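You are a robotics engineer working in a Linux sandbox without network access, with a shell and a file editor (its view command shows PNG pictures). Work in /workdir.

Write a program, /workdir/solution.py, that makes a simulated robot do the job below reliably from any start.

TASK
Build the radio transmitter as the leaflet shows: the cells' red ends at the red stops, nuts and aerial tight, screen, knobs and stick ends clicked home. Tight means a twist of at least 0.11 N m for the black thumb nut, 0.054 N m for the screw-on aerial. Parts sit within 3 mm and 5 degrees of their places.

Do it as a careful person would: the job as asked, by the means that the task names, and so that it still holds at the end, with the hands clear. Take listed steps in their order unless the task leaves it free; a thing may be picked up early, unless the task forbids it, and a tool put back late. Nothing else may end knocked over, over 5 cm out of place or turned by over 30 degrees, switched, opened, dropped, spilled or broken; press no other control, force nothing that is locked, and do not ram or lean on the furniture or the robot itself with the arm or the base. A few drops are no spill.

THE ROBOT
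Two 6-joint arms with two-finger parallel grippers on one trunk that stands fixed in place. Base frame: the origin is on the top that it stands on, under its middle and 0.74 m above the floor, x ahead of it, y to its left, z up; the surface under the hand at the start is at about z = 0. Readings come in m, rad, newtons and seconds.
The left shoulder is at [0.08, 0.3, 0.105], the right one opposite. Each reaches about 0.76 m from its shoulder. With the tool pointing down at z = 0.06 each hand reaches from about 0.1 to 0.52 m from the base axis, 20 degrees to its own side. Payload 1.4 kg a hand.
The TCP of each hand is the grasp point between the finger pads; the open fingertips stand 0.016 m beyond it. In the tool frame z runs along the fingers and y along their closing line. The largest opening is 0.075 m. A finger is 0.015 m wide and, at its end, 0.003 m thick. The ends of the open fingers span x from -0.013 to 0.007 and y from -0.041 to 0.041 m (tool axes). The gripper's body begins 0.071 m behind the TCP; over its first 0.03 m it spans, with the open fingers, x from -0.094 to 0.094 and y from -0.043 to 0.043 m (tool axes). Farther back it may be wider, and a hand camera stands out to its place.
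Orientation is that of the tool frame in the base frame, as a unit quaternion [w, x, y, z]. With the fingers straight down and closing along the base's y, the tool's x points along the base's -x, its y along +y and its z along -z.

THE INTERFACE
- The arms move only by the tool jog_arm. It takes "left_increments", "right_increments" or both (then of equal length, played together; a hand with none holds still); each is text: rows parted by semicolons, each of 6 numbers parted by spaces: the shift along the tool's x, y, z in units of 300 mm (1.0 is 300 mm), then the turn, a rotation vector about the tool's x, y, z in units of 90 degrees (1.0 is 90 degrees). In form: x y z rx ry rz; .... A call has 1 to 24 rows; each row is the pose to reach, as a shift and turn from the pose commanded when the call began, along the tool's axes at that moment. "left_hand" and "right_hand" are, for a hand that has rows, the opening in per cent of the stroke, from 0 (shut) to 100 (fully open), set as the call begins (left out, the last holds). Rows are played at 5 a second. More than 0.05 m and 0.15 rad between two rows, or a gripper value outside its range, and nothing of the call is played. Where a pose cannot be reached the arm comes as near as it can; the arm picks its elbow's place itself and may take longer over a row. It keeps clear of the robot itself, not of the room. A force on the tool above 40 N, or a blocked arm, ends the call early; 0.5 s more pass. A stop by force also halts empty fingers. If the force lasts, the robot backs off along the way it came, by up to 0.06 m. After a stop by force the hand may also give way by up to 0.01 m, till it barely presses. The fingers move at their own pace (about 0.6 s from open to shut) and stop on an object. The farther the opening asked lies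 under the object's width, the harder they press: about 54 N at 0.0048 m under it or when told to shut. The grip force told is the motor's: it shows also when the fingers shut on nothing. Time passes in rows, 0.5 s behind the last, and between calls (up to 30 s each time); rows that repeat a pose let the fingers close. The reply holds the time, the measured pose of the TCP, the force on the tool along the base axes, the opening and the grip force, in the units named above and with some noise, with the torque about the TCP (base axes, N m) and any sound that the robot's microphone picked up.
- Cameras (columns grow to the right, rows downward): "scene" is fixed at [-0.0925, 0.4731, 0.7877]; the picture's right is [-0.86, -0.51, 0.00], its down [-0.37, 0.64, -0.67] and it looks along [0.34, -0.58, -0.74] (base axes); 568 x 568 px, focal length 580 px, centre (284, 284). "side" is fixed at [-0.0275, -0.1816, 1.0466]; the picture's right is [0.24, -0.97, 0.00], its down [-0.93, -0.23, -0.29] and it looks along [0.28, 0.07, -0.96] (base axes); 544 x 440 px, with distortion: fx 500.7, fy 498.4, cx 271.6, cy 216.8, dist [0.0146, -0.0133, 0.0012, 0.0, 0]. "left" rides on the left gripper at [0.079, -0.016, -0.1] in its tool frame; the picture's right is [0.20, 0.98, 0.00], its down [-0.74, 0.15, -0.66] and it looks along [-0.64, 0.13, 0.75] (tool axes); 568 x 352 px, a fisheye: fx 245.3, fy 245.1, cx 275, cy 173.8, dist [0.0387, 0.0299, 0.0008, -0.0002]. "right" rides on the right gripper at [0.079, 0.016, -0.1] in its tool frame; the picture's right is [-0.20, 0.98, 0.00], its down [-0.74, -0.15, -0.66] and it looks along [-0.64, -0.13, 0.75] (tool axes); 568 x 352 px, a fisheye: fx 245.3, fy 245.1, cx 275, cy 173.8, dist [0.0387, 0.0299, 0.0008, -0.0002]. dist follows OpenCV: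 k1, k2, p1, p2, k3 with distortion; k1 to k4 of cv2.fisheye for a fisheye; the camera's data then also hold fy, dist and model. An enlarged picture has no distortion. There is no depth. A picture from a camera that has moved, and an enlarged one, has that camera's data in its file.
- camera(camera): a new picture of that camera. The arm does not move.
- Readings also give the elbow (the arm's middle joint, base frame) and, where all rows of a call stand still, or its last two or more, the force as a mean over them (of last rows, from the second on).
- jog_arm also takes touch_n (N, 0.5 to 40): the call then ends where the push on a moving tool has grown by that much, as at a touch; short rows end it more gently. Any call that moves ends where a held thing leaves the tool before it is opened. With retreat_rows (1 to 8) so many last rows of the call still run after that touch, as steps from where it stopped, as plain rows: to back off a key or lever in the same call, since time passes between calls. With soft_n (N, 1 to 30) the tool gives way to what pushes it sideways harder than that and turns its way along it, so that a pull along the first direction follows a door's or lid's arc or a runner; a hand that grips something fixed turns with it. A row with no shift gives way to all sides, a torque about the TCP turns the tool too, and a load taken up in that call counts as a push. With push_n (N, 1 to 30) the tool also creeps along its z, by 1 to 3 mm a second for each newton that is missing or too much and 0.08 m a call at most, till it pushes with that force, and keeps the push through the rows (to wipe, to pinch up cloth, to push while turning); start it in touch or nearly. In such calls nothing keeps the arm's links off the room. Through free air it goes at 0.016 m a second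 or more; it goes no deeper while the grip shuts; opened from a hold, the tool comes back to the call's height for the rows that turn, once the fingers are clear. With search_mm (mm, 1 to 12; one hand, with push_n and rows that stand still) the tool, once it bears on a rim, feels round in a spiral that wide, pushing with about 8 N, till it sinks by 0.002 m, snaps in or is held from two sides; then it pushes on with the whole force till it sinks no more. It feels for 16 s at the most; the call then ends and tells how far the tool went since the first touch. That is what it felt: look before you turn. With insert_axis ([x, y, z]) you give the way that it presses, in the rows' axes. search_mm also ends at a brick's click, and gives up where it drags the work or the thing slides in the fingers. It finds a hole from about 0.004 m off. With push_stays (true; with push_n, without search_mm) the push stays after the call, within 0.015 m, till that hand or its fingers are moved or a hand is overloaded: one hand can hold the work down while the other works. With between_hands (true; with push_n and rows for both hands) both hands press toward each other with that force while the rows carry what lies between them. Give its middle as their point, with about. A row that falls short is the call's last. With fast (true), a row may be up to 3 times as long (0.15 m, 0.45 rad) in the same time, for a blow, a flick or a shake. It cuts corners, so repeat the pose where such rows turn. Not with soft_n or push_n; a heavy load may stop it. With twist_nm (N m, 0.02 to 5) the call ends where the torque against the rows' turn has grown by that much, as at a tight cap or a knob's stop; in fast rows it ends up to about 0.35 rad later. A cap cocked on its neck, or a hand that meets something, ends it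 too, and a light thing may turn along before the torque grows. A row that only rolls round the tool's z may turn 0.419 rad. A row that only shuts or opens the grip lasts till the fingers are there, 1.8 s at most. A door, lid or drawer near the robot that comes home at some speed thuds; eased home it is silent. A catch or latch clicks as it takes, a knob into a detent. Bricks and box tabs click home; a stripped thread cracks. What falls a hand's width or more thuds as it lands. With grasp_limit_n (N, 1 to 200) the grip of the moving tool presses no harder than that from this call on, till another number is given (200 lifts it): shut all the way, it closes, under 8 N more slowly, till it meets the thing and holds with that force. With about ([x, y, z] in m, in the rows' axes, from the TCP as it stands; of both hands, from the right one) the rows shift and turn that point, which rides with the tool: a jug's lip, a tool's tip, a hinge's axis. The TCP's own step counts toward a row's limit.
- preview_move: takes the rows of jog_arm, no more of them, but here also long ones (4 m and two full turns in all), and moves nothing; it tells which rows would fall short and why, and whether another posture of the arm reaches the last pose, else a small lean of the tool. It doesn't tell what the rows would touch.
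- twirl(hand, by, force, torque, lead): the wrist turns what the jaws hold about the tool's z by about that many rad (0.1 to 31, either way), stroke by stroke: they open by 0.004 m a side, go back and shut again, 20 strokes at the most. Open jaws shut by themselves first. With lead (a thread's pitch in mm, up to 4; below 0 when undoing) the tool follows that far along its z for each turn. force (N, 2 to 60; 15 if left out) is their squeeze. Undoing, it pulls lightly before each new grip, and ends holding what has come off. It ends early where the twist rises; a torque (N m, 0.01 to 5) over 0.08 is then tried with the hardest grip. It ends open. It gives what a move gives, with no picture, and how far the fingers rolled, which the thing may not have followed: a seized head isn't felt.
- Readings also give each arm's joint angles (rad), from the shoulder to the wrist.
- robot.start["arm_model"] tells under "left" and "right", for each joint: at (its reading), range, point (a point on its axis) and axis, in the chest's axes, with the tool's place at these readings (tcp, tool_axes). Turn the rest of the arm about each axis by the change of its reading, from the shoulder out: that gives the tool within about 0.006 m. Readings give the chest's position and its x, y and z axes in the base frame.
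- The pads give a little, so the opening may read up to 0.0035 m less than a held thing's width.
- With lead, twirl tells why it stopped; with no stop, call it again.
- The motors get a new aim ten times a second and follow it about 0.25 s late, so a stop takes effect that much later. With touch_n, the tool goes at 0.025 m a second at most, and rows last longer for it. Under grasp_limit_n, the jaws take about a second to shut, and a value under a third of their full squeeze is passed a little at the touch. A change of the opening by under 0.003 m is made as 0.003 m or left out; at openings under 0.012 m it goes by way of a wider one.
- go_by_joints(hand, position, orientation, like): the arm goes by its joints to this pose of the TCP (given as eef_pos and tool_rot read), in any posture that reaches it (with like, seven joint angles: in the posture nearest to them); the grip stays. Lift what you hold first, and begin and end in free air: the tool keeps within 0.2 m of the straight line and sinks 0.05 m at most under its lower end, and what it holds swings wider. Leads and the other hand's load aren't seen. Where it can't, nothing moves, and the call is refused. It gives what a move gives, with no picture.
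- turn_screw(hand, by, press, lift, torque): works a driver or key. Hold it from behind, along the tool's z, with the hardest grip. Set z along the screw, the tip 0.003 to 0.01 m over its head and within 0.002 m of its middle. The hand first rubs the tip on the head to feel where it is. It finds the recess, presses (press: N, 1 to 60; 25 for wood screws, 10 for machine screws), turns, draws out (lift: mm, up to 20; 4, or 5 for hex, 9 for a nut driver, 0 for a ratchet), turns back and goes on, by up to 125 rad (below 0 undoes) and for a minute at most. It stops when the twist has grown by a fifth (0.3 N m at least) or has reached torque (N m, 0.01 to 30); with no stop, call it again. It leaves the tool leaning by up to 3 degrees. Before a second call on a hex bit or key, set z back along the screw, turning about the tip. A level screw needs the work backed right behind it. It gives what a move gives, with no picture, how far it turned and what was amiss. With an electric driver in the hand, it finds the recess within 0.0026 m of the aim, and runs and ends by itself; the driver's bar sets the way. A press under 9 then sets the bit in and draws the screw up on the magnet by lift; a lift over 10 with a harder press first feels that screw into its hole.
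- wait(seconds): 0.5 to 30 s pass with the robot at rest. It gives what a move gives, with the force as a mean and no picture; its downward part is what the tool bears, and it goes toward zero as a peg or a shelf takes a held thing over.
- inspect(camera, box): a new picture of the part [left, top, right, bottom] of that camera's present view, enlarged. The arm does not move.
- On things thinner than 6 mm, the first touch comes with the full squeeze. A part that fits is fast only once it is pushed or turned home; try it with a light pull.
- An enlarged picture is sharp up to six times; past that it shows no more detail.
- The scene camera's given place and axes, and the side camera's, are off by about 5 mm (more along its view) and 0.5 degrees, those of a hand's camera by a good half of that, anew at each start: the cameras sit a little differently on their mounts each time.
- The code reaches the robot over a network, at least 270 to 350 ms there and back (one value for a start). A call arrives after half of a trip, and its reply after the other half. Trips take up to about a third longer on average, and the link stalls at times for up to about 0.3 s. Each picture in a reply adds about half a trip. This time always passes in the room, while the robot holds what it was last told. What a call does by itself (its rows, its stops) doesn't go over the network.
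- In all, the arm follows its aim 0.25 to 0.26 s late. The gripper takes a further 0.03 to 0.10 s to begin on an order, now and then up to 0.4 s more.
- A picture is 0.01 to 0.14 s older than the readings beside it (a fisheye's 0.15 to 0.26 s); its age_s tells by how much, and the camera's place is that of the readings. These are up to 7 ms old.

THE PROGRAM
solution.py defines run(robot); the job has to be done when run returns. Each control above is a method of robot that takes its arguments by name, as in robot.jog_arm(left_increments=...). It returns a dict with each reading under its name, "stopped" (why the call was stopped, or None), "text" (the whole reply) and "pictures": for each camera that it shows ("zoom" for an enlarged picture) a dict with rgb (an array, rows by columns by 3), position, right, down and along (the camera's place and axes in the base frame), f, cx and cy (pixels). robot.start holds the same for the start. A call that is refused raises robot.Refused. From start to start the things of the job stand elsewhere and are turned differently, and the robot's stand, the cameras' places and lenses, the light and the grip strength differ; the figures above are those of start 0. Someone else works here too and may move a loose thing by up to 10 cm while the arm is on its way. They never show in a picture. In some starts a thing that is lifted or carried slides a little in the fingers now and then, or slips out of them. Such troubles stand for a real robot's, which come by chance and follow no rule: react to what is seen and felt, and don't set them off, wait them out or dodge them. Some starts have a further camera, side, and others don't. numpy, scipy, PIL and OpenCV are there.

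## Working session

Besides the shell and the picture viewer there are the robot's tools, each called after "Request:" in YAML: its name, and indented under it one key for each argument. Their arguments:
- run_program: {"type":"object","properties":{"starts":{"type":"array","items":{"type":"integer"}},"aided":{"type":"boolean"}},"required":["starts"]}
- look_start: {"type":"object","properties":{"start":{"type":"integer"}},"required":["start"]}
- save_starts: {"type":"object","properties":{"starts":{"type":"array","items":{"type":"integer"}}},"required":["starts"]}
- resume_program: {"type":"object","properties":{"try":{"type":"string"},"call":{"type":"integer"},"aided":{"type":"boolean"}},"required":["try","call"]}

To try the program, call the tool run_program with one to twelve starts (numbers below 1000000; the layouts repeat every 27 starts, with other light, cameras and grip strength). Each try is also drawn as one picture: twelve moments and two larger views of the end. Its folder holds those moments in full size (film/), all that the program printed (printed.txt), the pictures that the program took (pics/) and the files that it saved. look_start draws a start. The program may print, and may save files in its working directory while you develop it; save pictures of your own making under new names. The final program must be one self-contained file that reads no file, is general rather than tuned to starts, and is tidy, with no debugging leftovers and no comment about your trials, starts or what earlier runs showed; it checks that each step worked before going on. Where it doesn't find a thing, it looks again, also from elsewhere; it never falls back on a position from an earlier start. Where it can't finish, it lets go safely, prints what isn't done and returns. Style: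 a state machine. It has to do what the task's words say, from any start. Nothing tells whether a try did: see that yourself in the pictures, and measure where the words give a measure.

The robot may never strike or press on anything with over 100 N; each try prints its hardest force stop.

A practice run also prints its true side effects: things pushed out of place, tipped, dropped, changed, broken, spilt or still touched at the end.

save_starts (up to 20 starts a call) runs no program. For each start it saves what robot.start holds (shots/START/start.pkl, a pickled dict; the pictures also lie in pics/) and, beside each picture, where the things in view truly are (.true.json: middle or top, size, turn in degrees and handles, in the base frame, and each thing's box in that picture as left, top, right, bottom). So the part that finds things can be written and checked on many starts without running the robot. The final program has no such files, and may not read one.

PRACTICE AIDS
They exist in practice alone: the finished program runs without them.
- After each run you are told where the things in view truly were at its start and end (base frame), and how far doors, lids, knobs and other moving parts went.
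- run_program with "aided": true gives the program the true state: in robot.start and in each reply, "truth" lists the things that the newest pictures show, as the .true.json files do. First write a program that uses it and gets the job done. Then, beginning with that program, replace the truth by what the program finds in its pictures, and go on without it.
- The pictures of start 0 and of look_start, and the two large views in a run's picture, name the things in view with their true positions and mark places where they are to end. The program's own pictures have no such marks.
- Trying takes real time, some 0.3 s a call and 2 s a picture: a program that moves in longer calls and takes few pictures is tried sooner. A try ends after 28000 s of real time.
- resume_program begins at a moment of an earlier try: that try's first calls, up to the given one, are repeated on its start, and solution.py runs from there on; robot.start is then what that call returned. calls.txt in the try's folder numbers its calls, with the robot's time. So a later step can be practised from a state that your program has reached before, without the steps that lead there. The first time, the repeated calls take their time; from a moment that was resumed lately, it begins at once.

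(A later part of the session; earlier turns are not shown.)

```bash
cd /workdir; cat src/i_look.py; cat src/c_parts.py
```

```text
# ---------------------------------------------------------------- measuring things with the hands' cameras

FINGER_RIMS = Shape([finger_outline(-1), finger_outline(1), block(-44, 0, -82, -68, 76, 90, "dark", lines=False)], 0.4)
FIRM = 0.42


def looking_postures():
    """Joint angles, spread by chance, that hold the tool over the table and pointing more or less down."""
    joints = np.random.default_rng(0).uniform([-1.9, -0.55, 0.6, -0.3, -0.9, -1.95], [1.9, 1.1, 2.6, 1.43, 0.9, 1.95], (120000, 6))
    tools = np.vstack([chain(rows)[6].copy() for rows in np.split(joints, 40)])
    return joints[(tools[:, 2, 2] < -0.35) & (np.abs(tools[:, 2, 3] - 0.09) < 0.12)]


POSTURES = looking_postures()
POSTURE_TOOLS, POSTURE_ARMS = chain(POSTURES)[6].copy(), chain(POSTURES)[1, :, :3] @ [0, 0, 0.08, 1]


def spread_of(shifts, turns, axes=None):
    """The covariance of a pose from spreads in mm and degrees along the axes of a pose."""
    turn = np.eye(6) if axes is None else both_axes(axes)
    return turn @ np.diag(np.r_[np.array(shifts) * MM, np.array(turns) * DEG] ** 2) @ turn.T


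def levered(lever):
    """The matrix that takes a step of a pose to a point that lies a lever from its origin."""
    move = np.eye(6)
    move[:3, 3:] = np.cross(lever, np.eye(3))
    return move


def resting_spread(kind, pose, shift, swing, askew):
    """The covariance of a thing that rests on the table, or askew, or on the tray if it is a cell."""
    height, tilt = (3, 8) if askew or kind is CELL else (0.3, 0.15) if abs(pose[2, 2]) > 0.9 else (0.7, 2.5)
    return spread_of([shift / MM, shift / MM, height], [tilt, tilt, swing / DEG])


def trim_camera(hand):
    """Finds where the camera sits on the hand from the open fingers, and tells whether they showed well."""
    picture = hand.picture(carry(hand.pose, FINGER_RIMS.points[FINGER_RIMS.points[:, 2] > -0.012] * [1, 1.3, 1]))
    tones_of(picture)
    picture.pose = hand.arm.mount
    starts = [slide(picture, FINGER_RIMS, frame(None, depth * MM * picture.pose[:3, 2]), 40)[0] for depth in (0, -3, 3, -6, 6, -9, 9)]
    fit = max((Fit(picture, FINGER_RIMS, start, spread_of([3, 3, 3], [0.3, 0.3, 0.4]), reaches=(8, 6, 4, 2, 2)) for start in starts),
              key=lambda fit: fit.score)
    if fit.score > 0.7:
        hand.arm.mount = inverse(fit.pose) @ hand.arm.mount
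    return fit.score > 0.7


def swung(pose, point, angle):
    """The pose turned about the upright through a point of its own."""
    pivot = carry(pose, point)
    return frame(rot_z(angle), pivot) @ shifted(pose, -pivot)


def by_grooves(picture, pose):
    """The pose of a lying stick end, turned end for end if its grooves show on the half that should be smooth."""
    angles = heading(carry(inverse(pose), picture.pose[:3, 3])) + np.linspace(-0.9, 0.9, 25)
    arcs = np.array([np.c_[6.4 * np.cos(angles), 6.4 * np.sin(angles), 0 * angles + z] for z in (3, 5, 7, 14, 16, 18)]) * MM
    tones = picture.sample(picture.tones, picture.project(carry(pose, arcs))).mean(2)
    smooth, grooved = np.abs(np.diff(tones, 2)).reshape(2, -1).mean(1)
    return pose if grooved > smooth else swung(pose, STICK_END.shape.middle, np.pi)


def rivals(kind, pose, eye):
    """Other poses in which a thing looks much the same: turned end for end, or a cell on, off or half on its tray."""
    if kind in (BOARD, SCREEN):
        return [swung(pose, kind.shape.middle, np.pi)]
    if kind is CELL and pose[2, 3] < 0.018:
        return [frame(rot_z(heading(pose[:3, 2])) @ rot_y(pitch * DEG), eye + (pose[:3, 3] - eye) * (eye[2] - z * MM) / (eye[2] - pose[2, 3]))
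                for z, pitch in ((9, 90), (13, 90), (12, 84), (12, 96))]
    return []


def brought(pose, covariance, point, eye, target):
    """The likeliest pose near this one whose point lies on the line of sight to a target."""
    across = np.eye(3) - np.outer(*[unit(target - eye)] * 2)
    rates = across @ levered(pose[:3, :3] @ point)[:3]
    gain = covariance @ rates.T @ np.linalg.inv(rates @ covariance @ rates.T + 1e-12 * np.eye(3))
    return nudged(pose, gain @ across @ (eye - carry(pose, point)))


def matches(picture, shape, poses, covariance, screens, keep=2):
    """The fits of a shape from the most promising of the poses, where it is expected to be about at the first."""
    eye = picture.pose[:3, 3]
    reach = 3 * picture.focal[0] / norm(carry(poses[0], shape.middle) - eye) * np.linalg.eigvalsh(covariance[:3, :3])[-1] ** 0.5

    def slid(pose, pixels):
        start, worth = slide(picture, shape, pose, int(np.clip(pixels, 6, 110)), screens)
        return worth, brought(pose, covariance + spread_of([0.5] * 3, [0] * 3), shape.middle, eye, carry(start, shape.middle))

    starts = [slid(pose, reach) for pose in poses]
    if reach > 80:
        starts = [slid(start, 30) for _, start in starts]
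    starts = [start for _, start in sorted(starts, key=lambda pair: -pair[0])[:keep]]
    fits = [Fit(picture, shape, start, covariance, screens, (12, 8, 5, 3, 2) if reach > 30 else (6, 4, 2)) for start in starts]
    return fits + [Fit(picture, shape, poses[0], covariance, screens, (8, 5, 3, 2))] if reach < 30 else fits


def match(*arguments):
    return max(matches(*arguments), key=lambda fit: fit.score)


class Sight:
    """Measures the things on the table and in the hands, and keeps the arms calibrated by what it sees."""

    def __init__(self, body, things):
        self.body, self.things = body, things
        self.calibration = Calibration([hand.arm for hand in body.hands])

    def screens(self, picture, thing):
        """What may hide a part of the thing."""
        others = [other for other in self.things if other.pose is not thing.pose and norm(other.middle - thing.middle) < 0.2]
        hand = picture.hand
        held = [(hand.load.shape.solids, picture.tool @ hand.in_hand)] if hand.load else []
        return picture.fingers + held + [(other.shape.solids, other.pose) for other in others]

    def sway(self, hand, joints, point):
        """The covariance that the doubt about the place of a hand's camera, or of a fixed one, adds to a pose at that point."""
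        return 4 * self.calibration.doubt_at(hand.arm, joints, point) if hand else spread_of([8] * 3, [0.5] * 3)

    def locate(self, picture, thing):
        """Moves the thing to where the picture shows it, and gives the fit; None if it doesn't show."""
        kind, pose, upright = thing.kind, thing.rested, abs(thing.pose[2, 2]) > 0.7
        swing = min(thing.doubt / (0.6 * kind.size), 0.35)
        covariance = resting_spread(kind, pose, thing.doubt, swing, thing.askew) + self.sway(picture.hand, picture.joints, pose[:3, 3])
        step = 5 * MM / kind.size
        yaws = sorted(np.arange(-int(2 * swing / step), int(2 * swing / step) + 1) * step, key=abs)
        poses = [swung(pose, thing.shape.middle, yaw) for yaw in (yaws if kind.turns or not upright else [0])]
        screens = self.screens(picture, thing)
        fit = match(picture, thing.shape, poses, covariance, screens)
        if fit.score < 0.7 and covariance[2, 2] > (5 * MM) ** 2:
            steps = np.random.default_rng(0).multivariate_normal(np.zeros(6), covariance / 2, 40)
            fit = match(picture, thing.shape, [fit.pose] + [nudged(pose, step) for step in steps], covariance, screens, 8)
        for rival in rivals(kind, fit.pose, picture.pose[:3, 3]):
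            fit = max(fit, match(picture, thing.shape, [rival], spread_of([2, 2, 0.7], [2, 2, 3]), screens), key=lambda fit: fit.score)
        if kind is STICK_END and not upright:
            fit = Fit(picture, thing.shape, by_grooves(picture, fit.pose), covariance, screens, (6, 4, 2, 2))
        if fit.score < FIRM or kind in (BACK, FACE) and (fit.score < 0.46 or fit.count < 60):
            return None
        on_table = pose[2, 3] < 3 * MM and abs(fit.pose[2, 3]) < 8 * MM + 3 * covariance[2, 2] ** 0.5
        thing.pose, thing.doubt = fit.pose, 1.5 * MM
        if kind in (BACK, FACE) and on_table and fit.score > 0.6:
            self.learn(picture, thing, fit)
        return fit

    def refine(self, picture, thing, shifts, turns):
        """The fit of a part that sits in the work with little play, given in mm and degrees."""
        return Fit(picture, thing.shape, thing.pose, spread_of(shifts, turns), self.screens(picture, thing), (8, 5, 3, 2))

    def learn(self, picture, thing, fit):
        if thing.spot is None:
            thing.spot = self.calibration.new_spot(fit.pose)
        ray = unit(fit.pose[:3, 3] - picture.pose[:3, 3])
        covariance = np.linalg.inv(fit.weight + 1e-3 * np.eye(6)) / 2 + spread_of([0.2] * 3, [0.06] * 3)
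        covariance[:3, :3] += np.outer(ray, ray) * (0.2 * MM) ** 2
        axes, seen = both_axes(picture.pose), inverse(picture.pose) @ fit.pose
        self.calibration.add(picture.hand.arm, picture.joints, picture.play, thing.spot, seen, axes.T @ covariance @ axes)
        self.calibration.solve(4)
        self.renew(picture)
        thing.pose = picture.pose @ seen

    @staticmethod
    def renew(picture):
        """Gives a picture the pose that the present calibration tells."""
        arm = picture.hand.arm
        tool = arm.links(picture.joints, picture.play)[6, 0]
        picture.fingers = [(solids, tool @ inverse(picture.tool) @ place) for solids, place in picture.fingers]
        picture.tool, picture.pose = tool, tool @ arm.camera()

    def weigh_load(self, picture):
        """Measures how the load sits between the fingers, and tells whether it is still there."""
        hand, tool = picture.hand, picture.tool
        expected, shape = tool @ hand.anchor, hand.load.shape
        pivot = tool @ frame(None, [0, 0, 12 * MM])
        lever = levered(expected[:3, 3] - pivot[:3, 3])
        ray = tool[:3, :3] @ unit((carry(hand.anchor, shape.middle) - hand.arm.camera()[:3, 3]) * [1, 0, 1])
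        snug = lever @ spread_of([0.8, 0.3, 0.5], [0.7, 1.5, 0.7], tool) @ lever.T
        snug[:3, :3] += np.outer(ray, ray) * (1.2 * MM) ** 2
        fits = {depth: Fit(picture, shape, shifted(expected, depth * MM * ray), snug, picture.fingers, (6, 4, 2, 2)) for depth in (0, -2.5, 2.5)}
        fit = fits[max(fits, key=lambda depth: fits[depth].score - 0.003 * depth ** 2)]
        miss = gap(fit.pose, expected)
        if fit.score < 0.62 or miss @ np.linalg.solve(snug, miss) > 16:
            loose = lever @ spread_of([2.5, 0.3, 4], [1, 12, 1], tool) @ lever.T
            poses = [pivot @ frame(rot_y(swing * DEG)) @ inverse(pivot) @ expected for swing in (0, -6, 6, -13, 13, -22, 22)]
            best = max((match(picture, shape, [shifted(pose, depth * MM * ray) for pose in poses], loose, picture.fingers, 3)
                        for depth in (0, -4, 4, -8, 8)), key=lambda other: other.score)
            if best.score > max(fit.score + 0.05, FIRM):
                fit, hand.anchor = best, inverse(tool) @ best.pose
        if fit.score < 0.8 * FIRM:
            return False
        hand.in_hand = inverse(tool) @ fit.pose
        return True

    def views(self, hand, planner, point, span, distance, margin=0.02):
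        """Clear postures in which the hand's camera shows the span round a point from about that distance, and their costs."""
        cameras = POSTURE_TOOLS @ hand.arm.camera()
        eyes = cameras[:, :3, 3] + hand.foot
        costs = 4 * np.abs(np.log(norm(eyes - point) / distance)) + 3 * np.abs(unit(eyes - point)[:, 2] - 0.93)
        near = np.flatnonzero(costs < 2)
        targets = point + np.vstack([circle(0, 0, 0, 2 * span / MM, 10), circle(0, 0, 0, span / MM, 6), np.zeros((3, 3))])
        rays = targets - eyes[near, None]
        hand.lens.pose = hand.eye
        free = np.ones(hand.lens.size[::-1], np.uint8)
        for solids, place in hand.fingers():
            blot(hand.lens, free, solids, place, 3, 0)
        free[int(0.8 * len(free)):] = 0
        hand.lens.pose = np.eye(4)
        pixels = hand.lens.project(rays @ cameras[near, :3, :3])
        u, v = np.moveaxis(np.clip(pixels, 0, hand.lens.size - 1).astype(int), 2, 0)
        shown = hand.lens.holds(pixels, 8) & (free[v, u] > 0)
        for bone in (hand.foot * [1, 1, 0.4], hand.foot, POSTURE_ARMS[near] + hand.foot):
            shown &= norm(np.cross(unit(rays), (bone - eyes[near])[:, None])) > 0.055
        costs = costs[near] + 5 * (1 - shown.mean(1)) + 0.1 * np.abs(POSTURES[near] - hand.joints).sum(1)
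        best = np.argsort(costs)[:120]
        best = best[planner.leeway(hand, POSTURES[near[best]], hand.opening, margin) >= 0] if len(best) else best
        return POSTURES[near[best]], costs[best]

    def gain(self, hand, joints, point):
        """How much a sighting of the point from there would tell about the arm."""
        doubt = self.calibration.doubt_at(hand.arm, joints, point)
        return np.linalg.slogdet(np.eye(6) + np.linalg.solve(spread_of([0.4] * 3, [0.12] * 3), doubt))[1]


# ---------------------------------------------------------------- the gripper (tool frame)

DOWN = np.diag([-1.0, 1.0, -1.0])
FINGERTIP = 16 * MM
STROKE = 75 * MM
FINGER_LEVELS, FINGER_BACK, FINGER_FRONT, FINGER_THICKNESS = np.array([
    [-63, -91, 9.0, 23.0], [-51, -91, 8.4, 22.0], [-48, -70, 8.2, 21.0], [-41, -55, 7.8, 18.0], [-30, -42, 7.4, 13.8],
    [-15, -29.7, 6.9, 8.0], [16, -5.75, 5.85, 2.8]]).T


def finger_ring(z, side):
    back, front, thickness = (np.interp(z, FINGER_LEVELS, row) for row in (FINGER_BACK, FINGER_FRONT, FINGER_THICKNESS))
    return oblong((back + front) / 2, side * thickness / 2, z, front - back, thickness)


def finger_outline(side):
    """The rim of an open finger as the hand's camera sees it."""
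    rim = np.array([[-29.74, 0, -15], [-5.74, 0, 16], [5.85, 0, 16], [5.85, 2.82, 16], [6.8, 7.07, -12.12], [7.73, 17.64, -40]])
    return Line((rim * MM + [0, STROKE / 2, 0]) * [1, side, 1])


class Cloud:
    """Points on the gripper; those on the fingers move with the opening."""

    def __init__(self, levels, pitch, fixed=()):
        fingers = [np.vstack([strewn(finger_ring(z, side), pitch) for z in levels]) for side in (-1, 1)]
        self.points = np.vstack(fingers + list(fixed))
        self.sides = np.zeros_like(self.points)
        self.sides[:2 * len(fingers[0]), 1] = np.repeat([-0.5, 0.5], len(fingers[0]))

    def at(self, opening):
        return self.points + self.sides * opening


FINGER_SOLIDS = {side: [Solid([finger_ring(low, side), finger_ring(high, side)], "dark")
                        for low, high in zip(FINGER_LEVELS, FINGER_LEVELS[1:])] for side in (-1, 1)}
FINGER_ENDS = Cloud(np.arange(16, -31, -2), 2.5)
HAND_BODY = Cloud([-30, -36, -42, -48, -51, -63], 9, [
    strewn(oblong(-44, 0, -68, 78, 90), 9), strewn(oblong(-52, 0, -112, 88, 58), 9), circle(-44, 0, -140, 60),
    strewn(oblong(30, 0, -112, 95, 36), 9), strewn(oblong(87, 0, -93, 1, 56), 9), strewn(oblong(100, 0, -108, 1, 56), 9)])
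HAND_ROUGH = Cloud([16, 6, -4, -15, -24], 9, [])


# ---------------------------------------------------------------- the parts (z up from their feet)

def casing(top, length, width, colour):
    return Solid([oblong(0, 0, 0, length, width), oblong(0, 0, top - 0.6, length, width),
                  oblong(0, 0, top, length - 1.2, width - 1.2)], colour)


def back_shell():
    pieces = [block(0, 0, 0, 3, 170, 140, "dark", 14, lines=False), Mark(oblong(0, 0, 0, 170, 140, 14)),
              Mark(oblong(0, 0, 17, 170, 140, 14)), Mark(oblong(0, 0, 17, 164, 134, 11))]
    outer, inner = oblong(0, 0, 0, 170, 140, 14), oblong(0, 0, 0, 164, 134, 11)
    for first in range(0, len(outer)):
        second = (first + 1) % len(outer)
        ring = np.array([outer[first], outer[second], inner[second], inner[first]])
        pieces.append(Solid([ring, ring + 17 * MM * UP], "dark", lines=False))
    pieces += fence(0, 52, 3, 14, 41.2, 29.2, 2.2, "dark")
    for side, pin in ((-1, -40), (1, 34)):
        pieces += fence(side * 42, 14, 3, 12, 49.2, 49.2, 2.2, "dark") + fence(side * 60, 52, 3, 15, 23.2, 23.2, 2.2, "dark")
        pieces += [rod(side * 74.5, -3, "dark", (3, 10), (17, 10)), rod(side * 74.5, -3, "dark", (17, 5), (48.5, 5), (52, 2.9)),
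                   rod(pin, -28, "dark", (3, 12.6), (12.5, 12.6)), rod(pin, -28, "dark", (12.5, 4.1), (17, 4.1), (19.3, 2.4))]
        for end in (-1, 1):
            x = side * 35.5 + end * 22
            pieces += [block(x, -55.3, 3, 9.7, 8, 18.8, "dark"), block(x, -66, 3, 19, 8, 2.6, "dark"),
                       block(x, -44.6, 3, 19, 8, 2.6, "dark"),
                       block(side * 35.5 + end * 34.3, -55.3, 3, 22.7, 2.5, 14, "red" if end > 0 else "silver")]
    return [piece.moved(frame(None, MM * UP)) for piece in pieces] + [block(0, 0, 0, 1, 150, 120, "dark", lines=False)]


def face_shell():
    pieces = [block(0, 0, 0, 22.8, 170, 140, "white", 14), block(0, 6, 22.8, 37.6, 12.1, 19.7, "white"),
              Mark(circle(0, 50.8, 22.8, 11.3), "dark"), Mark(oblong(0, -28, 22.8, 49.3, 18.1, 2.9), "dark")]
    for side in (-1, 1):
        pieces += [Mark(oblong(side * 42, 14, 22.8, 38.1, 38.1, 2.8), "dark"), Mark(circle(side * 60, 51.8, 22.8, 10.9), "dark"),
                   Mark(circle(side * 74.5, -3, 22.8, 5.8), "dark"), Mark(circle(side * 54, -28, 22.8, 11.1), "dark")]
    return pieces


def board():
    pieces = [block(0, 0, 0, 2, 134, 26, "green", 2.2), block(41.9, 0, 2, 7.6, 7, 22, "white"),
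              Mark(circle(-40, 0, 2, 5.56)), Mark(circle(34, 0, 2, 5.56)), Mark(oblong(0, 0, 2, 30, 11), "dark", lines=False)]
    for x in (-54, 54):
        pieces += [block(x, 0, 2, 10.3, 12.7, 12.7, "silver"), rod(x, 0, "dark", (10.3, 8.1), (26.2, 8.1)),
                   rod(x, 0, "silver", (26.2, 5.85), (36.4, 5.85), (38, 3.75))]
    return pieces + fence(0, 0, 2, 10, 31.1, 12.15, 2, "dark")


def screen():
    return [Solid([oblong(0, 0, 10, 55.8, 22.4), oblong(0, 0, 19.2, 55.8, 22.4), oblong(0, 0, 20, 54.2, 20.8)], "dark"),
            block(-25.1, 0, 0, 10, 4.8, 20.2, "dark"), block(25.1, 0, 0, 10, 4.8, 20.2, "dark"),
            block(0, 11.7, 12, 20, 40, 2.5, "orange"), Mark(oblong(0, -1.2, 20, 50, 15.2), "white")] + [
        Mark(oblong(x, -7.2 + height / 2, 20, 6, height), "dark")
        for x, height in ((-15.9, 5.7), (-5.5, 11.7), (5.0, 8.5), (15.5, 11.7))]


def cell():
    return [rod(0, 0, "green", (-32.25, 18), (22.1, 18)), rod(0, 0, "red", (22.1, 18), (32.25, 18)),
            Mark(circle(0, 0, 32.25, 7.5), "silver"), Mark(circle(0, 0, -32.25, 13.7), "silver")]


def toggle():
    return [casing(27.1, 16, 16, "green"), rod(0, 0, "silver", (27.1, 8), (36.4, 8)), rod(0, 0, "silver", (36.4, 3.5), (41, 3.5)),
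            rod(0, 0, "dark", (41, 6.55), (49.5, 6.55), (51.5, 3.8))]


def module():
    return [casing(25.2, 34, 22, "orange"), rod(0, 0, "gold", (25.2, 8.9), (35.35, 8.9)),
            rod(0, 0, "gold", (35.35, 6), (42.3, 6), (44.3, 4))]


def gimbal(colour):
    return [casing(28.3, 42, 42, "dark"), block(0, 0, 28.3, 33.25, 35.1, 35.1, colour, 6), Mark(circle(0, 0, 33.25, 26.75)),
            rod(0, 0, "dark", (33.25, 26.75), (36.25, 18.7), (37.25, 8), lines=False), rod(0, 0, "silver", (36.25, 8), (39.8, 8)),
            rod(0, 0, "silver", (39.8, 4), (48.3, 4), (49.5, 2.2))] + [
        Mark(circle(x, y, 33.5, 2.95, 8)) for x in (-13, 13) for y in (-13, 13)]


def nut():
    return [rod(0, 0, "dark", (0, 13.2), (8.5, 13.2)), rod(0, 0, "dark", (8.5, 21.6), (18, 21.6)),
            Mark(circle(0, 0, 0, 5.6)), Mark(circle(0, 0, 18, 5.6))]


def knob():
    return [rod(0, 0, "yellow", (0, 17.9), (11.4, 17.9)), rod(0, 0, "yellow", (11.4, 16.8), (13.7, 16.8), (14.75, 14.7)),
            Mark(circle(0, 0, 0, 6.6), "dark")]


def stick_end():
    return [rod(0, 0, "silver", (0, 12), (10.45, 12)), rod(0, 0, "silver", (10.45, 13.5), (20.8, 13.5)),
            Mark(circle(0, 0, 0, 5.2), "dark"), Mark(circle(0, 0, 20.8, 1.8, 8))]


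def aerial():
    return [rod(0, 0, "gold", (0, 15.6), (9.3, 15.6)), rod(0, 0, "dark", (9.3, 15.2), (18.6, 15.2), (20.1, 12.4)),
            rod(0, 0, "dark", (20.1, 10.7), (51, 10.7), (55.4, 6.4))]


def cell_tray():
    return [block(0, 0, 0, 4, 63, 82, "white")] + [
        block(x, y + dy, 4, 12, 8, 2, "white", lines=False) for x in (-20, 20) for y in (-24, 24) for dy in (-10.3, 10.3)]


class Grip:
    """A way to hold a part: the tool's pose in the part's frame and the width between the pads.

    In a rough grip the part may turn between the pads, down to its least width.
    """

    def __init__(self, pose, width, lean, cost, least=None):
        self.pose, self.width, self.lean, self.cost = pose, width, lean, cost
        self.rough, self.least = least is not None, least or width


class Kind:
    """A kind of thing. turns is how often it repeats about its z (0: round); sites are where the pads may go.

    A site is a point, the heading of the closing line, the width there, how far the fingertips reach
    past the point, and the leans of the tool from the part's z, all in mm and degrees.
    telltale is the colour that gives it away, the tones in which that shows, and the least and most mm2 of them.
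    """

    def __init__(self, name, pieces, turns, telltale, sites=(), stances=((0, 0),), count=1):
        self.name, self.turns, self.telltale, self.count = name, turns, telltale, count
        self.shape = Shape(pieces, np.clip(np.ptp(Shape(pieces, 9).corners, axis=0).max() / (70 * MM), 0.5, 1.5))
        self.size = norm(self.shape.high - self.shape.low)
        self.skin = self.shape.skin(500 if self.size > 0.1 else 260)
        self.stances = [self.resting(rot_y(pitch * DEG) @ rot_z(roll * DEG)) for pitch, roll in stances]
        self.grips = [grip for rank, site in enumerate(sites) for grip in self.grips_at(rank, *site)]
        self.rough_grips = [grip for rest in self.stances if not turns and abs(rest[2, 2]) < 0.7 for grip in self.fetches(rest)]

    def resting(self, turn):
        """The pose so turned that rests on the table with its middle over the origin."""
        middle = turn @ self.shape.middle
        return frame(turn, [-middle[0], -middle[1], -(self.shape.corners @ turn[2]).min()])

    def lowest(self, pose):
        return carry(pose, self.shape.corners)[:, 2].min()

    def spins(self, pose):
        """The poses that the part can't be told from; a lying round part gets its y level."""
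        if self.turns:
            angles = np.arange(self.turns) * 2 * np.pi / self.turns
        elif abs(pose[2, 2]) > 0.7:
            angles = np.arange(18) * 20 * DEG
        else:
            angles = math.atan2(pose[2, 1], pose[2, 0]) + np.array([0, np.pi])
        return np.array([pose @ frame(rot_z(angle)) for angle in angles])

    def nearest(self, pose, other):
        """Of the poses that the part can't be told from, the one that is turned most like the other."""
        return max(self.spins(pose), key=lambda spun: np.sum(spun[:3, :3] * other[:3, :3]))

    def grips_at(self, rank, point, closing, width, bite, leans):
        for flip, lean in itertools.product((0,) if self.turns % 2 == 0 else (0, 180), leans):
            turn = rot_z((closing + flip - 90) * DEG) @ DOWN @ rot_y(lean * DEG)
            hand = np.vstack([cloud.at((width + 3) * MM) for cloud in (FINGER_ENDS, HAND_BODY)])
            for depth in np.arange(bite, -0.1, -0.5):
                pose = frame(turn, np.array(point) * MM) @ frame(None, [0, 0, depth * MM - FINGERTIP])
                tools = [spun @ pose for stance in self.stances for spun in self.spins(stance)]
                lowest = [carry(tool, FINGER_ENDS.at(width * MM))[:, 2].min() for tool in tools if tool[2, 2] < -0.6]
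                if lowest and min(lowest) > 1.1 * MM and depth_in(self.shape.solids, carry(pose, hand)) < -0.2 * MM:
                    yield Grip(pose, width * MM, lean, 0.15 * rank)
                    break

    def fetches(self, rest):
        """Rough grips for a round part that lies in a tight place: tilted, askew, or by its ends."""
        across, length, middle = self.grips[-1].width, self.shape.high[2] - self.shape.low[2], carry(rest, self.shape.middle)
        swings = {0: 0.4, 90: 0.7, -22: 1.0, 22: 1.0, **dict.fromkeys((-45, 45, -68, 68) if length < 0.03 else (), 1.2)}
        for swing, flip, tilt, lean in itertools.product(swings, (0, 180), (0, -13, 13, -25, 25), (0, 20, -20, 30, 38, -38, -48)):
            cos, sin = math.cos(swing * DEG), abs(math.sin(swing * DEG))
            width = min(across * cos + length * sin, (across + 12 * MM * sin) / cos)
            turn = rot_z((swing + flip) * DEG) @ DOWN @ rot_x(tilt * DEG) @ rot_y(lean * DEG)
            tool = frame(turn, middle) @ frame(None, [0, 0, 4 * MM - FINGERTIP])
            rise = unit(UP - turn[2, 1] * turn[:, 1])
            excess = max(1.1 * MM - carry(tool, FINGER_ENDS.at(width + 6 * MM))[:, 2].min(), 0) / rise[2]
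            bite = 4 * MM + excess * rise @ turn[:, 2]
            if bite > (0 if 0 < abs(swing) < 90 else -1.5 * MM):
                yield Grip(inverse(rest) @ shifted(tool, excess * rise), width, lean, swings[swing] + 0.012 * abs(tilt) + 60 * excess, across)


UPRIGHT = (0, 20, -20, 38, -38)
TURNING = (40, 70, -70, 90, -90, 110, -110, 140, -140, 160, -160, 180)
ACROSS = (90, -90, 70, -70, 110, -110, 52, -52, 128, -128)
LYING, ANY_SIDE = ((0, 0), (90, 0), (180, 0)), ((0, 0), (90, 0), (90, 90))
EVERY_WAY = UPRIGHT + TURNING
BACK = Kind("back shell", back_shell(), 1, ("dark", "dark grey light red", 9000, 50000))
FACE = Kind("face shell", face_shell(), 1, ("white", "light grey", 8000, 45000),
            [((0, 6, 30), 0, 12.1, 5.5, UPRIGHT), ((0, 6, 30), 90, 19.7, 5.5, UPRIGHT)])
BOARD = Kind("board", board(), 1, ("green", "green", 500, 5000),
             [((0, 0, 7), 90, 12.15, 4, UPRIGHT), ((0, 0, 7), 0, 31.1, 4, UPRIGHT)])
SCREEN = Kind("screen", screen(), 1, ("orange", "orange yellow", 20, 500),
              [((0, 0, 15), 90, 24.1, 6, UPRIGHT), ((0, 0, 15), 0, 55.8, 6, EVERY_WAY)])
CELL = Kind("cell", cell(), 0, ("green", "green", 250, 2600),
            [((0, 0, z), 90, 18, 3, ACROSS) for z in (0, -6, 6, -13, 13)], ((90, 0),), 2)
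TOGGLE = Kind("toggle", toggle(), 4, ("green", "green", 70, 1200), [((0, 0, 20), 90, 16, 5, EVERY_WAY)], ANY_SIDE[:2], 2)
MODULE = Kind("module", module(), 2, ("orange", "orange red yellow", 350, 2500),
              [((0, 0, 19), 90, 22, 4, EVERY_WAY), ((0, 0, 19), 0, 34, 4, EVERY_WAY)], ANY_SIDE)
RED_GIMBAL = Kind("red gimbal", gimbal("red"), 4, ("red", "red", 150, 1800), [((0, 0, 21), 90, 42, 5, EVERY_WAY)], ANY_SIDE[:2])
BLUE_GIMBAL = Kind("blue gimbal", gimbal("blue"), 4, ("dark", "dark grey light blue", 700, 7000),
                   [((0, 0, 21), 90, 42, 5, EVERY_WAY)], ANY_SIDE[:2])
NUT = Kind("thumb nut", nut(), 0, ("dark", "dark", 130, 1600), [((0, 0, 13.5), 90, 21.8, 5.5, EVERY_WAY)], LYING, 2)
KNOB = Kind("knob", knob(), 0, ("yellow", "yellow orange", 100, 700), [((0, 0, 8), 90, 17.9, 5, EVERY_WAY)], LYING, 2)
STICK_END = Kind("stick end", stick_end(), 0, ("silver", "light grey", 50, 700), [((0, 0, 15.5), 90, 13.5, 5, EVERY_WAY)], LYING, 2)
AERIAL = Kind("aerial", aerial(), 0, ("gold", "orange yellow", 25, 350),
              [((0, 0, 13), 90, 15.3, 5, UPRIGHT), ((0, 0, 31), 90, 10.7, 4, (45,) + TURNING[1:])], ((0, 0), (93, 0)))
TRAY = Kind("cell tray", cell_tray(), 2, ("white", "light", 1500, 9000))
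KINDS = (BACK, FACE, BOARD, RED_GIMBAL, BLUE_GIMBAL, MODULE, CELL, SCREEN, TOGGLE, KNOB, AERIAL, TRAY, NUT, STICK_END)


class Step:
    """A part's seat in the back shell's frame, and how high above it the part first meets its guide.

    on is the step whose part carries that guide, if the shell doesn't; push (N) or twist (N m) makes the part fast;
    short is how far above the seat the fingers have to let it go; bias is how far along the shell's y it is urged at the last.
    """

    def __init__(self, kind, place, rise, on=None, push=0, twist=0, short=0, bias=0, turn=None):
        self.kind, self.seat, self.rise = kind, frame(turn, np.array(place) * MM), rise * MM
        self.on, self.push, self.twist, self.short, self.bias = on, push, twist, short * MM, bias * MM


BOARD_STEP, MODULE_STEP = Step(BOARD, (0, -28, 13.9), 6.5), Step(MODULE, (0, 52, 4.3), 11)
FACE_STEP, FACE_BY_CELLS, RIM = Step(FACE, (0, 0, 18.2), 19, bias=-2.2), np.array([0, -70, 0]) * MM, 18 * MM
GIMBAL_STEPS = [Step(RED_GIMBAL, (-42, 14, 4.3), 9), Step(BLUE_GIMBAL, (42, 14, 4.3), 9)]
STEPS = [BOARD_STEP, Step(SCREEN, (0, -28, 15.9), 8, BOARD_STEP, push=25),
         *(Step(CELL, (x, -55.3, 19.8), 13, short=4, turn=rot_y(90 * DEG)) for x in (-35.5, 35.5)),
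         *(Step(TOGGLE, (x, 52, 4.3), 12) for x in (-60, 60)), MODULE_STEP, *GIMBAL_STEPS, FACE_STEP,
         *(Step(NUT, (x, -3, 41), 12, twist=0.2) for x in (-74.5, 74.5)),
         *(Step(KNOB, (x, -28, 41.7), 10, BOARD_STEP, push=25) for x in (-54, 54)),
         *(Step(STICK_END, (x, 14, 44), 10, gimbal, push=25) for x, gimbal in zip((-42, 42), GIMBAL_STEPS)),
         Step(AERIAL, (0, 52, 41), 7.5, MODULE_STEP, twist=0.12)]
```

```bash
cd /workdir; cat tools/inhand.py; sed -n 1,40p tools/fallen.py; cat src/d_vision.py; grep -n "def \|^class " src/z_dev.py
```

```text
import glob,re,sys,numpy as np
np.set_printoptions(precision=2,suppress=True,linewidth=200)
for kind in sys.argv[2:]:
  rows=[]
  for r in sorted(glob.glob('runs/%s_start*'%sys.argv[1])):
    st=None;off=None;slid=False;pic=0
    for l in open(r+'/log.txt'):
        m=re.search(r'== (\w+) (.*) pat',l)
        if m:
            st=m.groups()
            if st[0]=='grasp': slid=False
            if st[1]==kind and st[0] in (('check',) if kind not in('aerial','thumb nut') else ('start_thread',)) and off is not None: rows.append((float(l.split(' h ')[-1]),*off[:3],off[4],slid,int(r[5:8])*1000+int(r.split('start')[1]),pic))
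        elif ' load '+kind in l:
            off=np.array(l.split('[')[1].split(']')[0].split(),float);slid|='SLID' in l;pic=int(l.split('pic')[1].split()[0])
  a=np.array(rows);n=a[a[:,5]==0]
  print(kind,len(a),'h mean %.2f sd %.2f'%(a[:,0].mean(),a[:,0].std()),'| unslid',len(n),'sd h %.2f, h+offz %.2f (mean %.2f), h+offz/2 %.2f'%(n[:,0].std(),(n[:,0]+n[:,3]).std(),(n[:,0]+n[:,3]).mean(),(n[:,0]+n[:,3]/2).std()),'off mean',n[:,1:5].mean(0),'sd',n[:,1:5].std(0),'| slid sd %.2f'%a[a[:,5]>0,0].std())
  if kind=='aerial': print(a[np.argsort(a[:,0])])
"""fallen.py checkpoint kind x y n... : find_fallen on saved pictures"""
import sys,glob;sys.path.insert(0,'/workdir/tools')
from plan import *
import core
def load(j,run,n):
    d=pickle.load(open(f'{run}/fits/{int(n):03d}.pkl','rb'))
    p=Picture(d['data']);h=j.body.hands[d['hand']=='right'];p.pose=d['pose'];p.hand=h;p.joints=d['joints'];p.tool=d['tool'];p.cast=np.ones(3,np.float32);p.play=d['play']
    p.fingers=[(s,p.tool@frame(None,[0,side*d['opening']/2,0])) for side,s in FINGER_SOLIDS.items()];h.joints=d['joints'];p.bones=h.bones(False);p.truth=d['truth'];return p
if __name__=='__main__':
    ck=sys.argv[1];run=ck.split('/ck/')[0];kind=NAMED[sys.argv[2]];pt=np.array([float(sys.argv[3]),float(sys.argv[4]),0.05])
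    j=make(ck);j.things.remove(min(j.loose(kind),key=lambda t:norm(t.middle-pt)));ims=[]
    old=core.recognise
    def rec(*a):
        r=old(*a);print('   seed',a[2].round(),'%.2f'%r[0],None if r[1] is None else carry(r[1],kind.shape.middle)*1e3);return r
    core.recognise=rec
    for n in sys.argv[5:]:
        p=load(j,run,n);t0=time.time();w,t=find_fallen([p],kind,j.things,j.chart,lambda *a:spread_of([1]*3,[.2]*3),pt)
        print(n,'%.2f %.1fs'%(w,time.time()-t0),t and t.middle*1e3,t and t.pose[:3,2]);im=p.rgb.copy()
        if t:
            for u,v in np.clip(np.rint(Outline(p,t.shape,t.pose,[]).drawn(t.pose)[0]),0,p.size-1).astype(int): im[v,u]=(255,0,255)
        ims.append(im[...,::-1])
    cv2.imwrite('/workdir/view/m.jpg',np.hstack(ims[:3]))

# ---------------------------------------------------------------- pictures and edge fitting

class Picture:
    """A picture with its lens; pose is the camera's place in the base frame."""

    def __init__(self, data):
        self.rgb = np.asarray(data["rgb"])
        axes = Rotation.from_matrix(np.array([data["right"], data["down"], data["along"]]).T).as_matrix()
        self.pose = frame(axes, data["position"])
        self.focal = np.array([data["f"], data.get("fy") or data["f"]], float)
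        self.centre = np.array([data["cx"], data["cy"]], float) - 0.5
        self.size = np.array(self.rgb.shape[1::-1])
        self.model = data.get("model")
        self.dist = data.get("dist")

    @property
    @functools.lru_cache(2)
    def tones(self):
        return cv2.GaussianBlur(np.log(self.rgb.astype(np.float32) + 25), (0, 0), 1.0)

    def contrast(self):
        """How plain an edge, from 0 to 255, there is at each pixel across each of eight directions."""
        across, down = (cv2.Sobel(self.tones, cv2.CV_32F, *order, scale=1 / 8) for order in ((1, 0), (0, 1)))
        slopes = np.array([np.sqrt(((across * math.cos(angle) + down * math.sin(angle)) ** 2).mean(2)) for angle in np.arange(8) * np.pi / 8])
        strengths = (255 * np.clip((slopes - np.roll(slopes, 4, 0) - 0.004) / 0.03, 0, 1)).astype(np.uint8)
        return [cv2.GaussianBlur(cv2.dilate(strength, np.ones((3, 3))), (0, 0), 1.0) for strength in strengths]

    def bend(self, angle):
        """The distance from the centre, in focal lengths, of a ray at that angle from the axis."""
        if self.model == "fisheye":
            return angle * (1 + sum(k * angle ** (2 * i + 2) for i, k in enumerate(self.dist)))
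        slope = np.tan(np.minimum(angle, 1.5))
        if self.dist is None:
            return slope
        square = np.minimum(slope, 1.2) ** 2
        return slope * (1 + self.dist[0] * square + self.dist[1] * square ** 2)

    def project(self, points):
        seen = (points - self.pose[:3, 3]) @ self.pose[:3, :3]
        across = np.maximum(norm(seen[..., :2]), 1e-9)
        spread = self.bend(np.minimum(np.arctan2(across, seen[..., 2]), 1.6)) / across
        return seen[..., :2] * spread[..., None] * self.focal + self.centre

    def rays(self, pixels):
        flat = (np.asarray(pixels, float) - self.centre) / self.focal
        spread = np.maximum(norm(flat), 1e-9)
        angles = np.linspace(0, 1.45, 1500)
        angle = np.interp(spread, self.bend(angles), angles)
        seen = np.concatenate([flat * (np.sin(angle) / spread)[..., None], np.cos(angle)[..., None]], -1)
        return seen @ self.pose[:3, :3].T

    def on_level(self, pixels, height):
        rays = self.rays(pixels)
        return self.pose[:3, 3] + rays * ((height - self.pose[2, 3]) / np.minimum(rays[..., 2:], -0.05))

    def holds(self, pixels, margin=2):
        return np.all((pixels >= margin) & (pixels <= self.size - 1 - margin), -1)

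    @staticmethod
    def sample(image, pixels):
        grid = pixels.reshape(-1, pixels.shape[-2], 2).astype(np.float32)
        found = cv2.remap(image, grid, None, cv2.INTER_LINEAR, borderMode=cv2.BORDER_REPLICATE)
        return found.reshape(pixels.shape[:-1] + image.shape[2:])


class Outline:
    """The edge points of a shape that should show in a picture, given what stands in front of it."""

    def __init__(self, picture, shape, pose, screens=(), most=700):
        self.picture = picture
        eye = picture.pose[:3, 3]
        shown = shape.visible(carry(inverse(pose), eye))
        shown = shown[picture.holds(picture.project(carry(pose, shape.points[shown])), 4)]
        for solids, place in screens:
            local = inverse(place)
            shown = shown[~hidden(solids, carry(local @ pose, shape.points[shown]), carry(local, eye))]
        sight = unit(carry(inverse(pose), eye) - shape.points[shown])
        shown = shown[np.abs((sight * shape.tangents[shown]).sum(1)) < 0.96]
        if len(shown) > most:
            shown = shown[np.linspace(0, len(shown) - 1, most).astype(int)]
        self.numbers, self.points, self.tangents = shown, shape.points[shown], shape.tangents[shown]

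    def drawn(self, pose):
        """The pixels of the points and the normals of their edges."""
        pixels = self.picture.project(carry(pose, self.points))
        along = unit(self.picture.project(carry(pose, self.points + self.tangents * 0.2 * MM)) - pixels)
        return pixels, along[:, ::-1] * [1, -1]

    def rates(self, pose, normals):
        """How far each point moves across its edge, in pixels, for a step of the pose."""
        places = carry(pose, self.points)
        pixels = self.picture.project(places)
        slopes = np.stack([((self.picture.project(places + axis * 1e-5) - pixels) * normals).sum(1) / 1e-5
                           for axis in np.eye(3)], 1)
        return np.c_[slopes, np.cross(places - pose[:3, 3], slopes)]

    def steps(self, pixels, normals, reach):
        """The places and strengths of the steps of tone that lie across each edge point."""
        across = np.arange(-reach - 2, reach + 3)
        along = normals[:, ::-1] * [1, -1]
        grid = (pixels[:, None, None] + np.array([-1.5, 0, 1.5])[:, None, None] * along[:, None, None]
                + across[:, None] * normals[:, None, None])
        profile = self.picture.sample(self.picture.tones, grid).mean(1)
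        slope = np.sqrt(((profile[:, 2:] - profile[:, :-2]) ** 2).mean(2)) / 2
        before, here, after = slope[:, :-2], slope[:, 1:-1], slope[:, 2:]
        peak = (here >= before) & (here > after) & (here > 0.008)
        places = across[2:-2] + 0.5 * (before - after) / np.minimum(before - 2 * here + after, -1e-9)
        return np.where(peak, places, 1e3), np.where(peak, here, 0)


class Fit:
    """A pose fitted to the edges in one picture, with the share of edge points met and what they tell."""

    def __init__(self, picture, shape, pose, spread, screens=(), reaches=(8, 4, 2)):
        self.picture, self.pose, self.score, self.count = picture, pose, 0.0, 0
        self.weight = np.zeros((6, 6))
        prior = np.diag(np.asarray(spread, float) ** -2) if np.ndim(spread) == 1 else np.linalg.inv(spread)
        for reach in reaches:
            outline = Outline(picture, shape, self.pose, screens)
            self.count = len(outline.points)
            if self.count < 12:
                self.score = 0.0
                return
            pixels, normals = outline.drawn(self.pose)
            rates = outline.rates(self.pose, normals)
            places, strengths = outline.steps(pixels, normals, reach + 1)
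            worth = np.sqrt(np.minimum(strengths / 0.05, 1))
            behind, step = gap(self.pose, pose), np.zeros(6)
            for width in np.geomspace(reach * 0.6, max(reach * 0.25, 0.7), 6):
                misses = places - (rates @ step)[:, None]
                pull = worth * np.exp(-0.5 * (misses / width) ** 2)
                weights = pull.sum(1)
                aims = (pull * places).sum(1) / np.maximum(weights, 1e-9)
                weights = np.minimum(weights, 1) / (width ** 2 * max(6.0, self.count / 25))
                self.weight = rates.T @ (rates * weights[:, None])
                step = np.linalg.solve(self.weight + prior, rates.T @ (weights * aims) - prior @ behind)
            self.pose = nudged(self.pose, step)
        misses = places - (rates @ step)[:, None]
        self.met = (worth * np.exp(-0.5 * (misses / 1.2) ** 2)).max(1)
        self.score, self.outline = float(self.met.mean()), outline


def slide(picture, shape, pose, reach, screens=()):
    """The pose shifted across the view, by up to reach pixels, to where its edges meet most contrast."""
    outline = Outline(picture, shape, pose, screens, most=300)
    if len(outline.points) < 12:
        return pose, 0.0
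    pixels, normals = outline.drawn(pose)
    total = np.zeros((2 * reach + 1, 2 * reach + 1), np.float32)
    bins = np.rint(np.arctan2(normals[:, 1], normals[:, 0]) / np.pi * 8).astype(int) % 8
    for (u, v), number in zip(np.rint(pixels).astype(int), bins):
        left, top = max(u - reach, 0), max(v - reach, 0)
        patch = picture.contrast[number][top:v + reach + 1, left:u + reach + 1]
        total[top - v + reach:, left - u + reach:][:patch.shape[0], :patch.shape[1]] += patch
    row, column = np.unravel_index(total.argmax(), total.shape)
    eye, middle = picture.pose[:3, 3], carry(pose, outline.points.mean(0))
    moved = eye + picture.rays(picture.project(middle) + [column - reach, row - reach]) * norm(middle - eye)
    return shifted(pose, moved - middle), float(total.max()) / 255 / len(pixels)

8:def note(*a):
11:def _wrap(owner, name):
12:    def deco(f):
19:def _(old, self, control, **k):
31:def _(old, self, pose, *a, **k):
34:def _(old, self):
38:def _(old, self, way, *a, **k):
40:def _flush():
55:def _(old, self, data):
58:def _(old, self, *a, **k):
62:def _(old, self, *a):
65:def _(old, self, picture, shape, *a, **k):
72:def _(old, hand):
75:def _(old, self, picture, thing, *a, **k):
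79:def _(old, self, picture, *a, **k):
83:def _(old, self, thing, goals, *a, **k):
87:def _(old, pictures, kind, known, chart, sway, least, *a):
91:def _(old, pictures, kind, *a):
95:def _(old, *a):
100:def _(old, self, *a):
103:class _Robot:
104:    def __init__(s, r): s.r = r
105:    def __getattr__(s, n):
108:        def g(**k):
112:    def _state(old, self, _n=_n):
122:def _(old, self, force, *a):
127:def _(old, self, *a):
132:def _(old, self, path, *a, **k):
135:def _(old, self, hand, pose, *a):
140:def _(old, self, picture, thing, *a):
143:def _(old, picture, shape, poses, *a):
147:def _checkpoint(j):
152:def _resume(j):
167:def _(old, self):
174:def run(robot):
```

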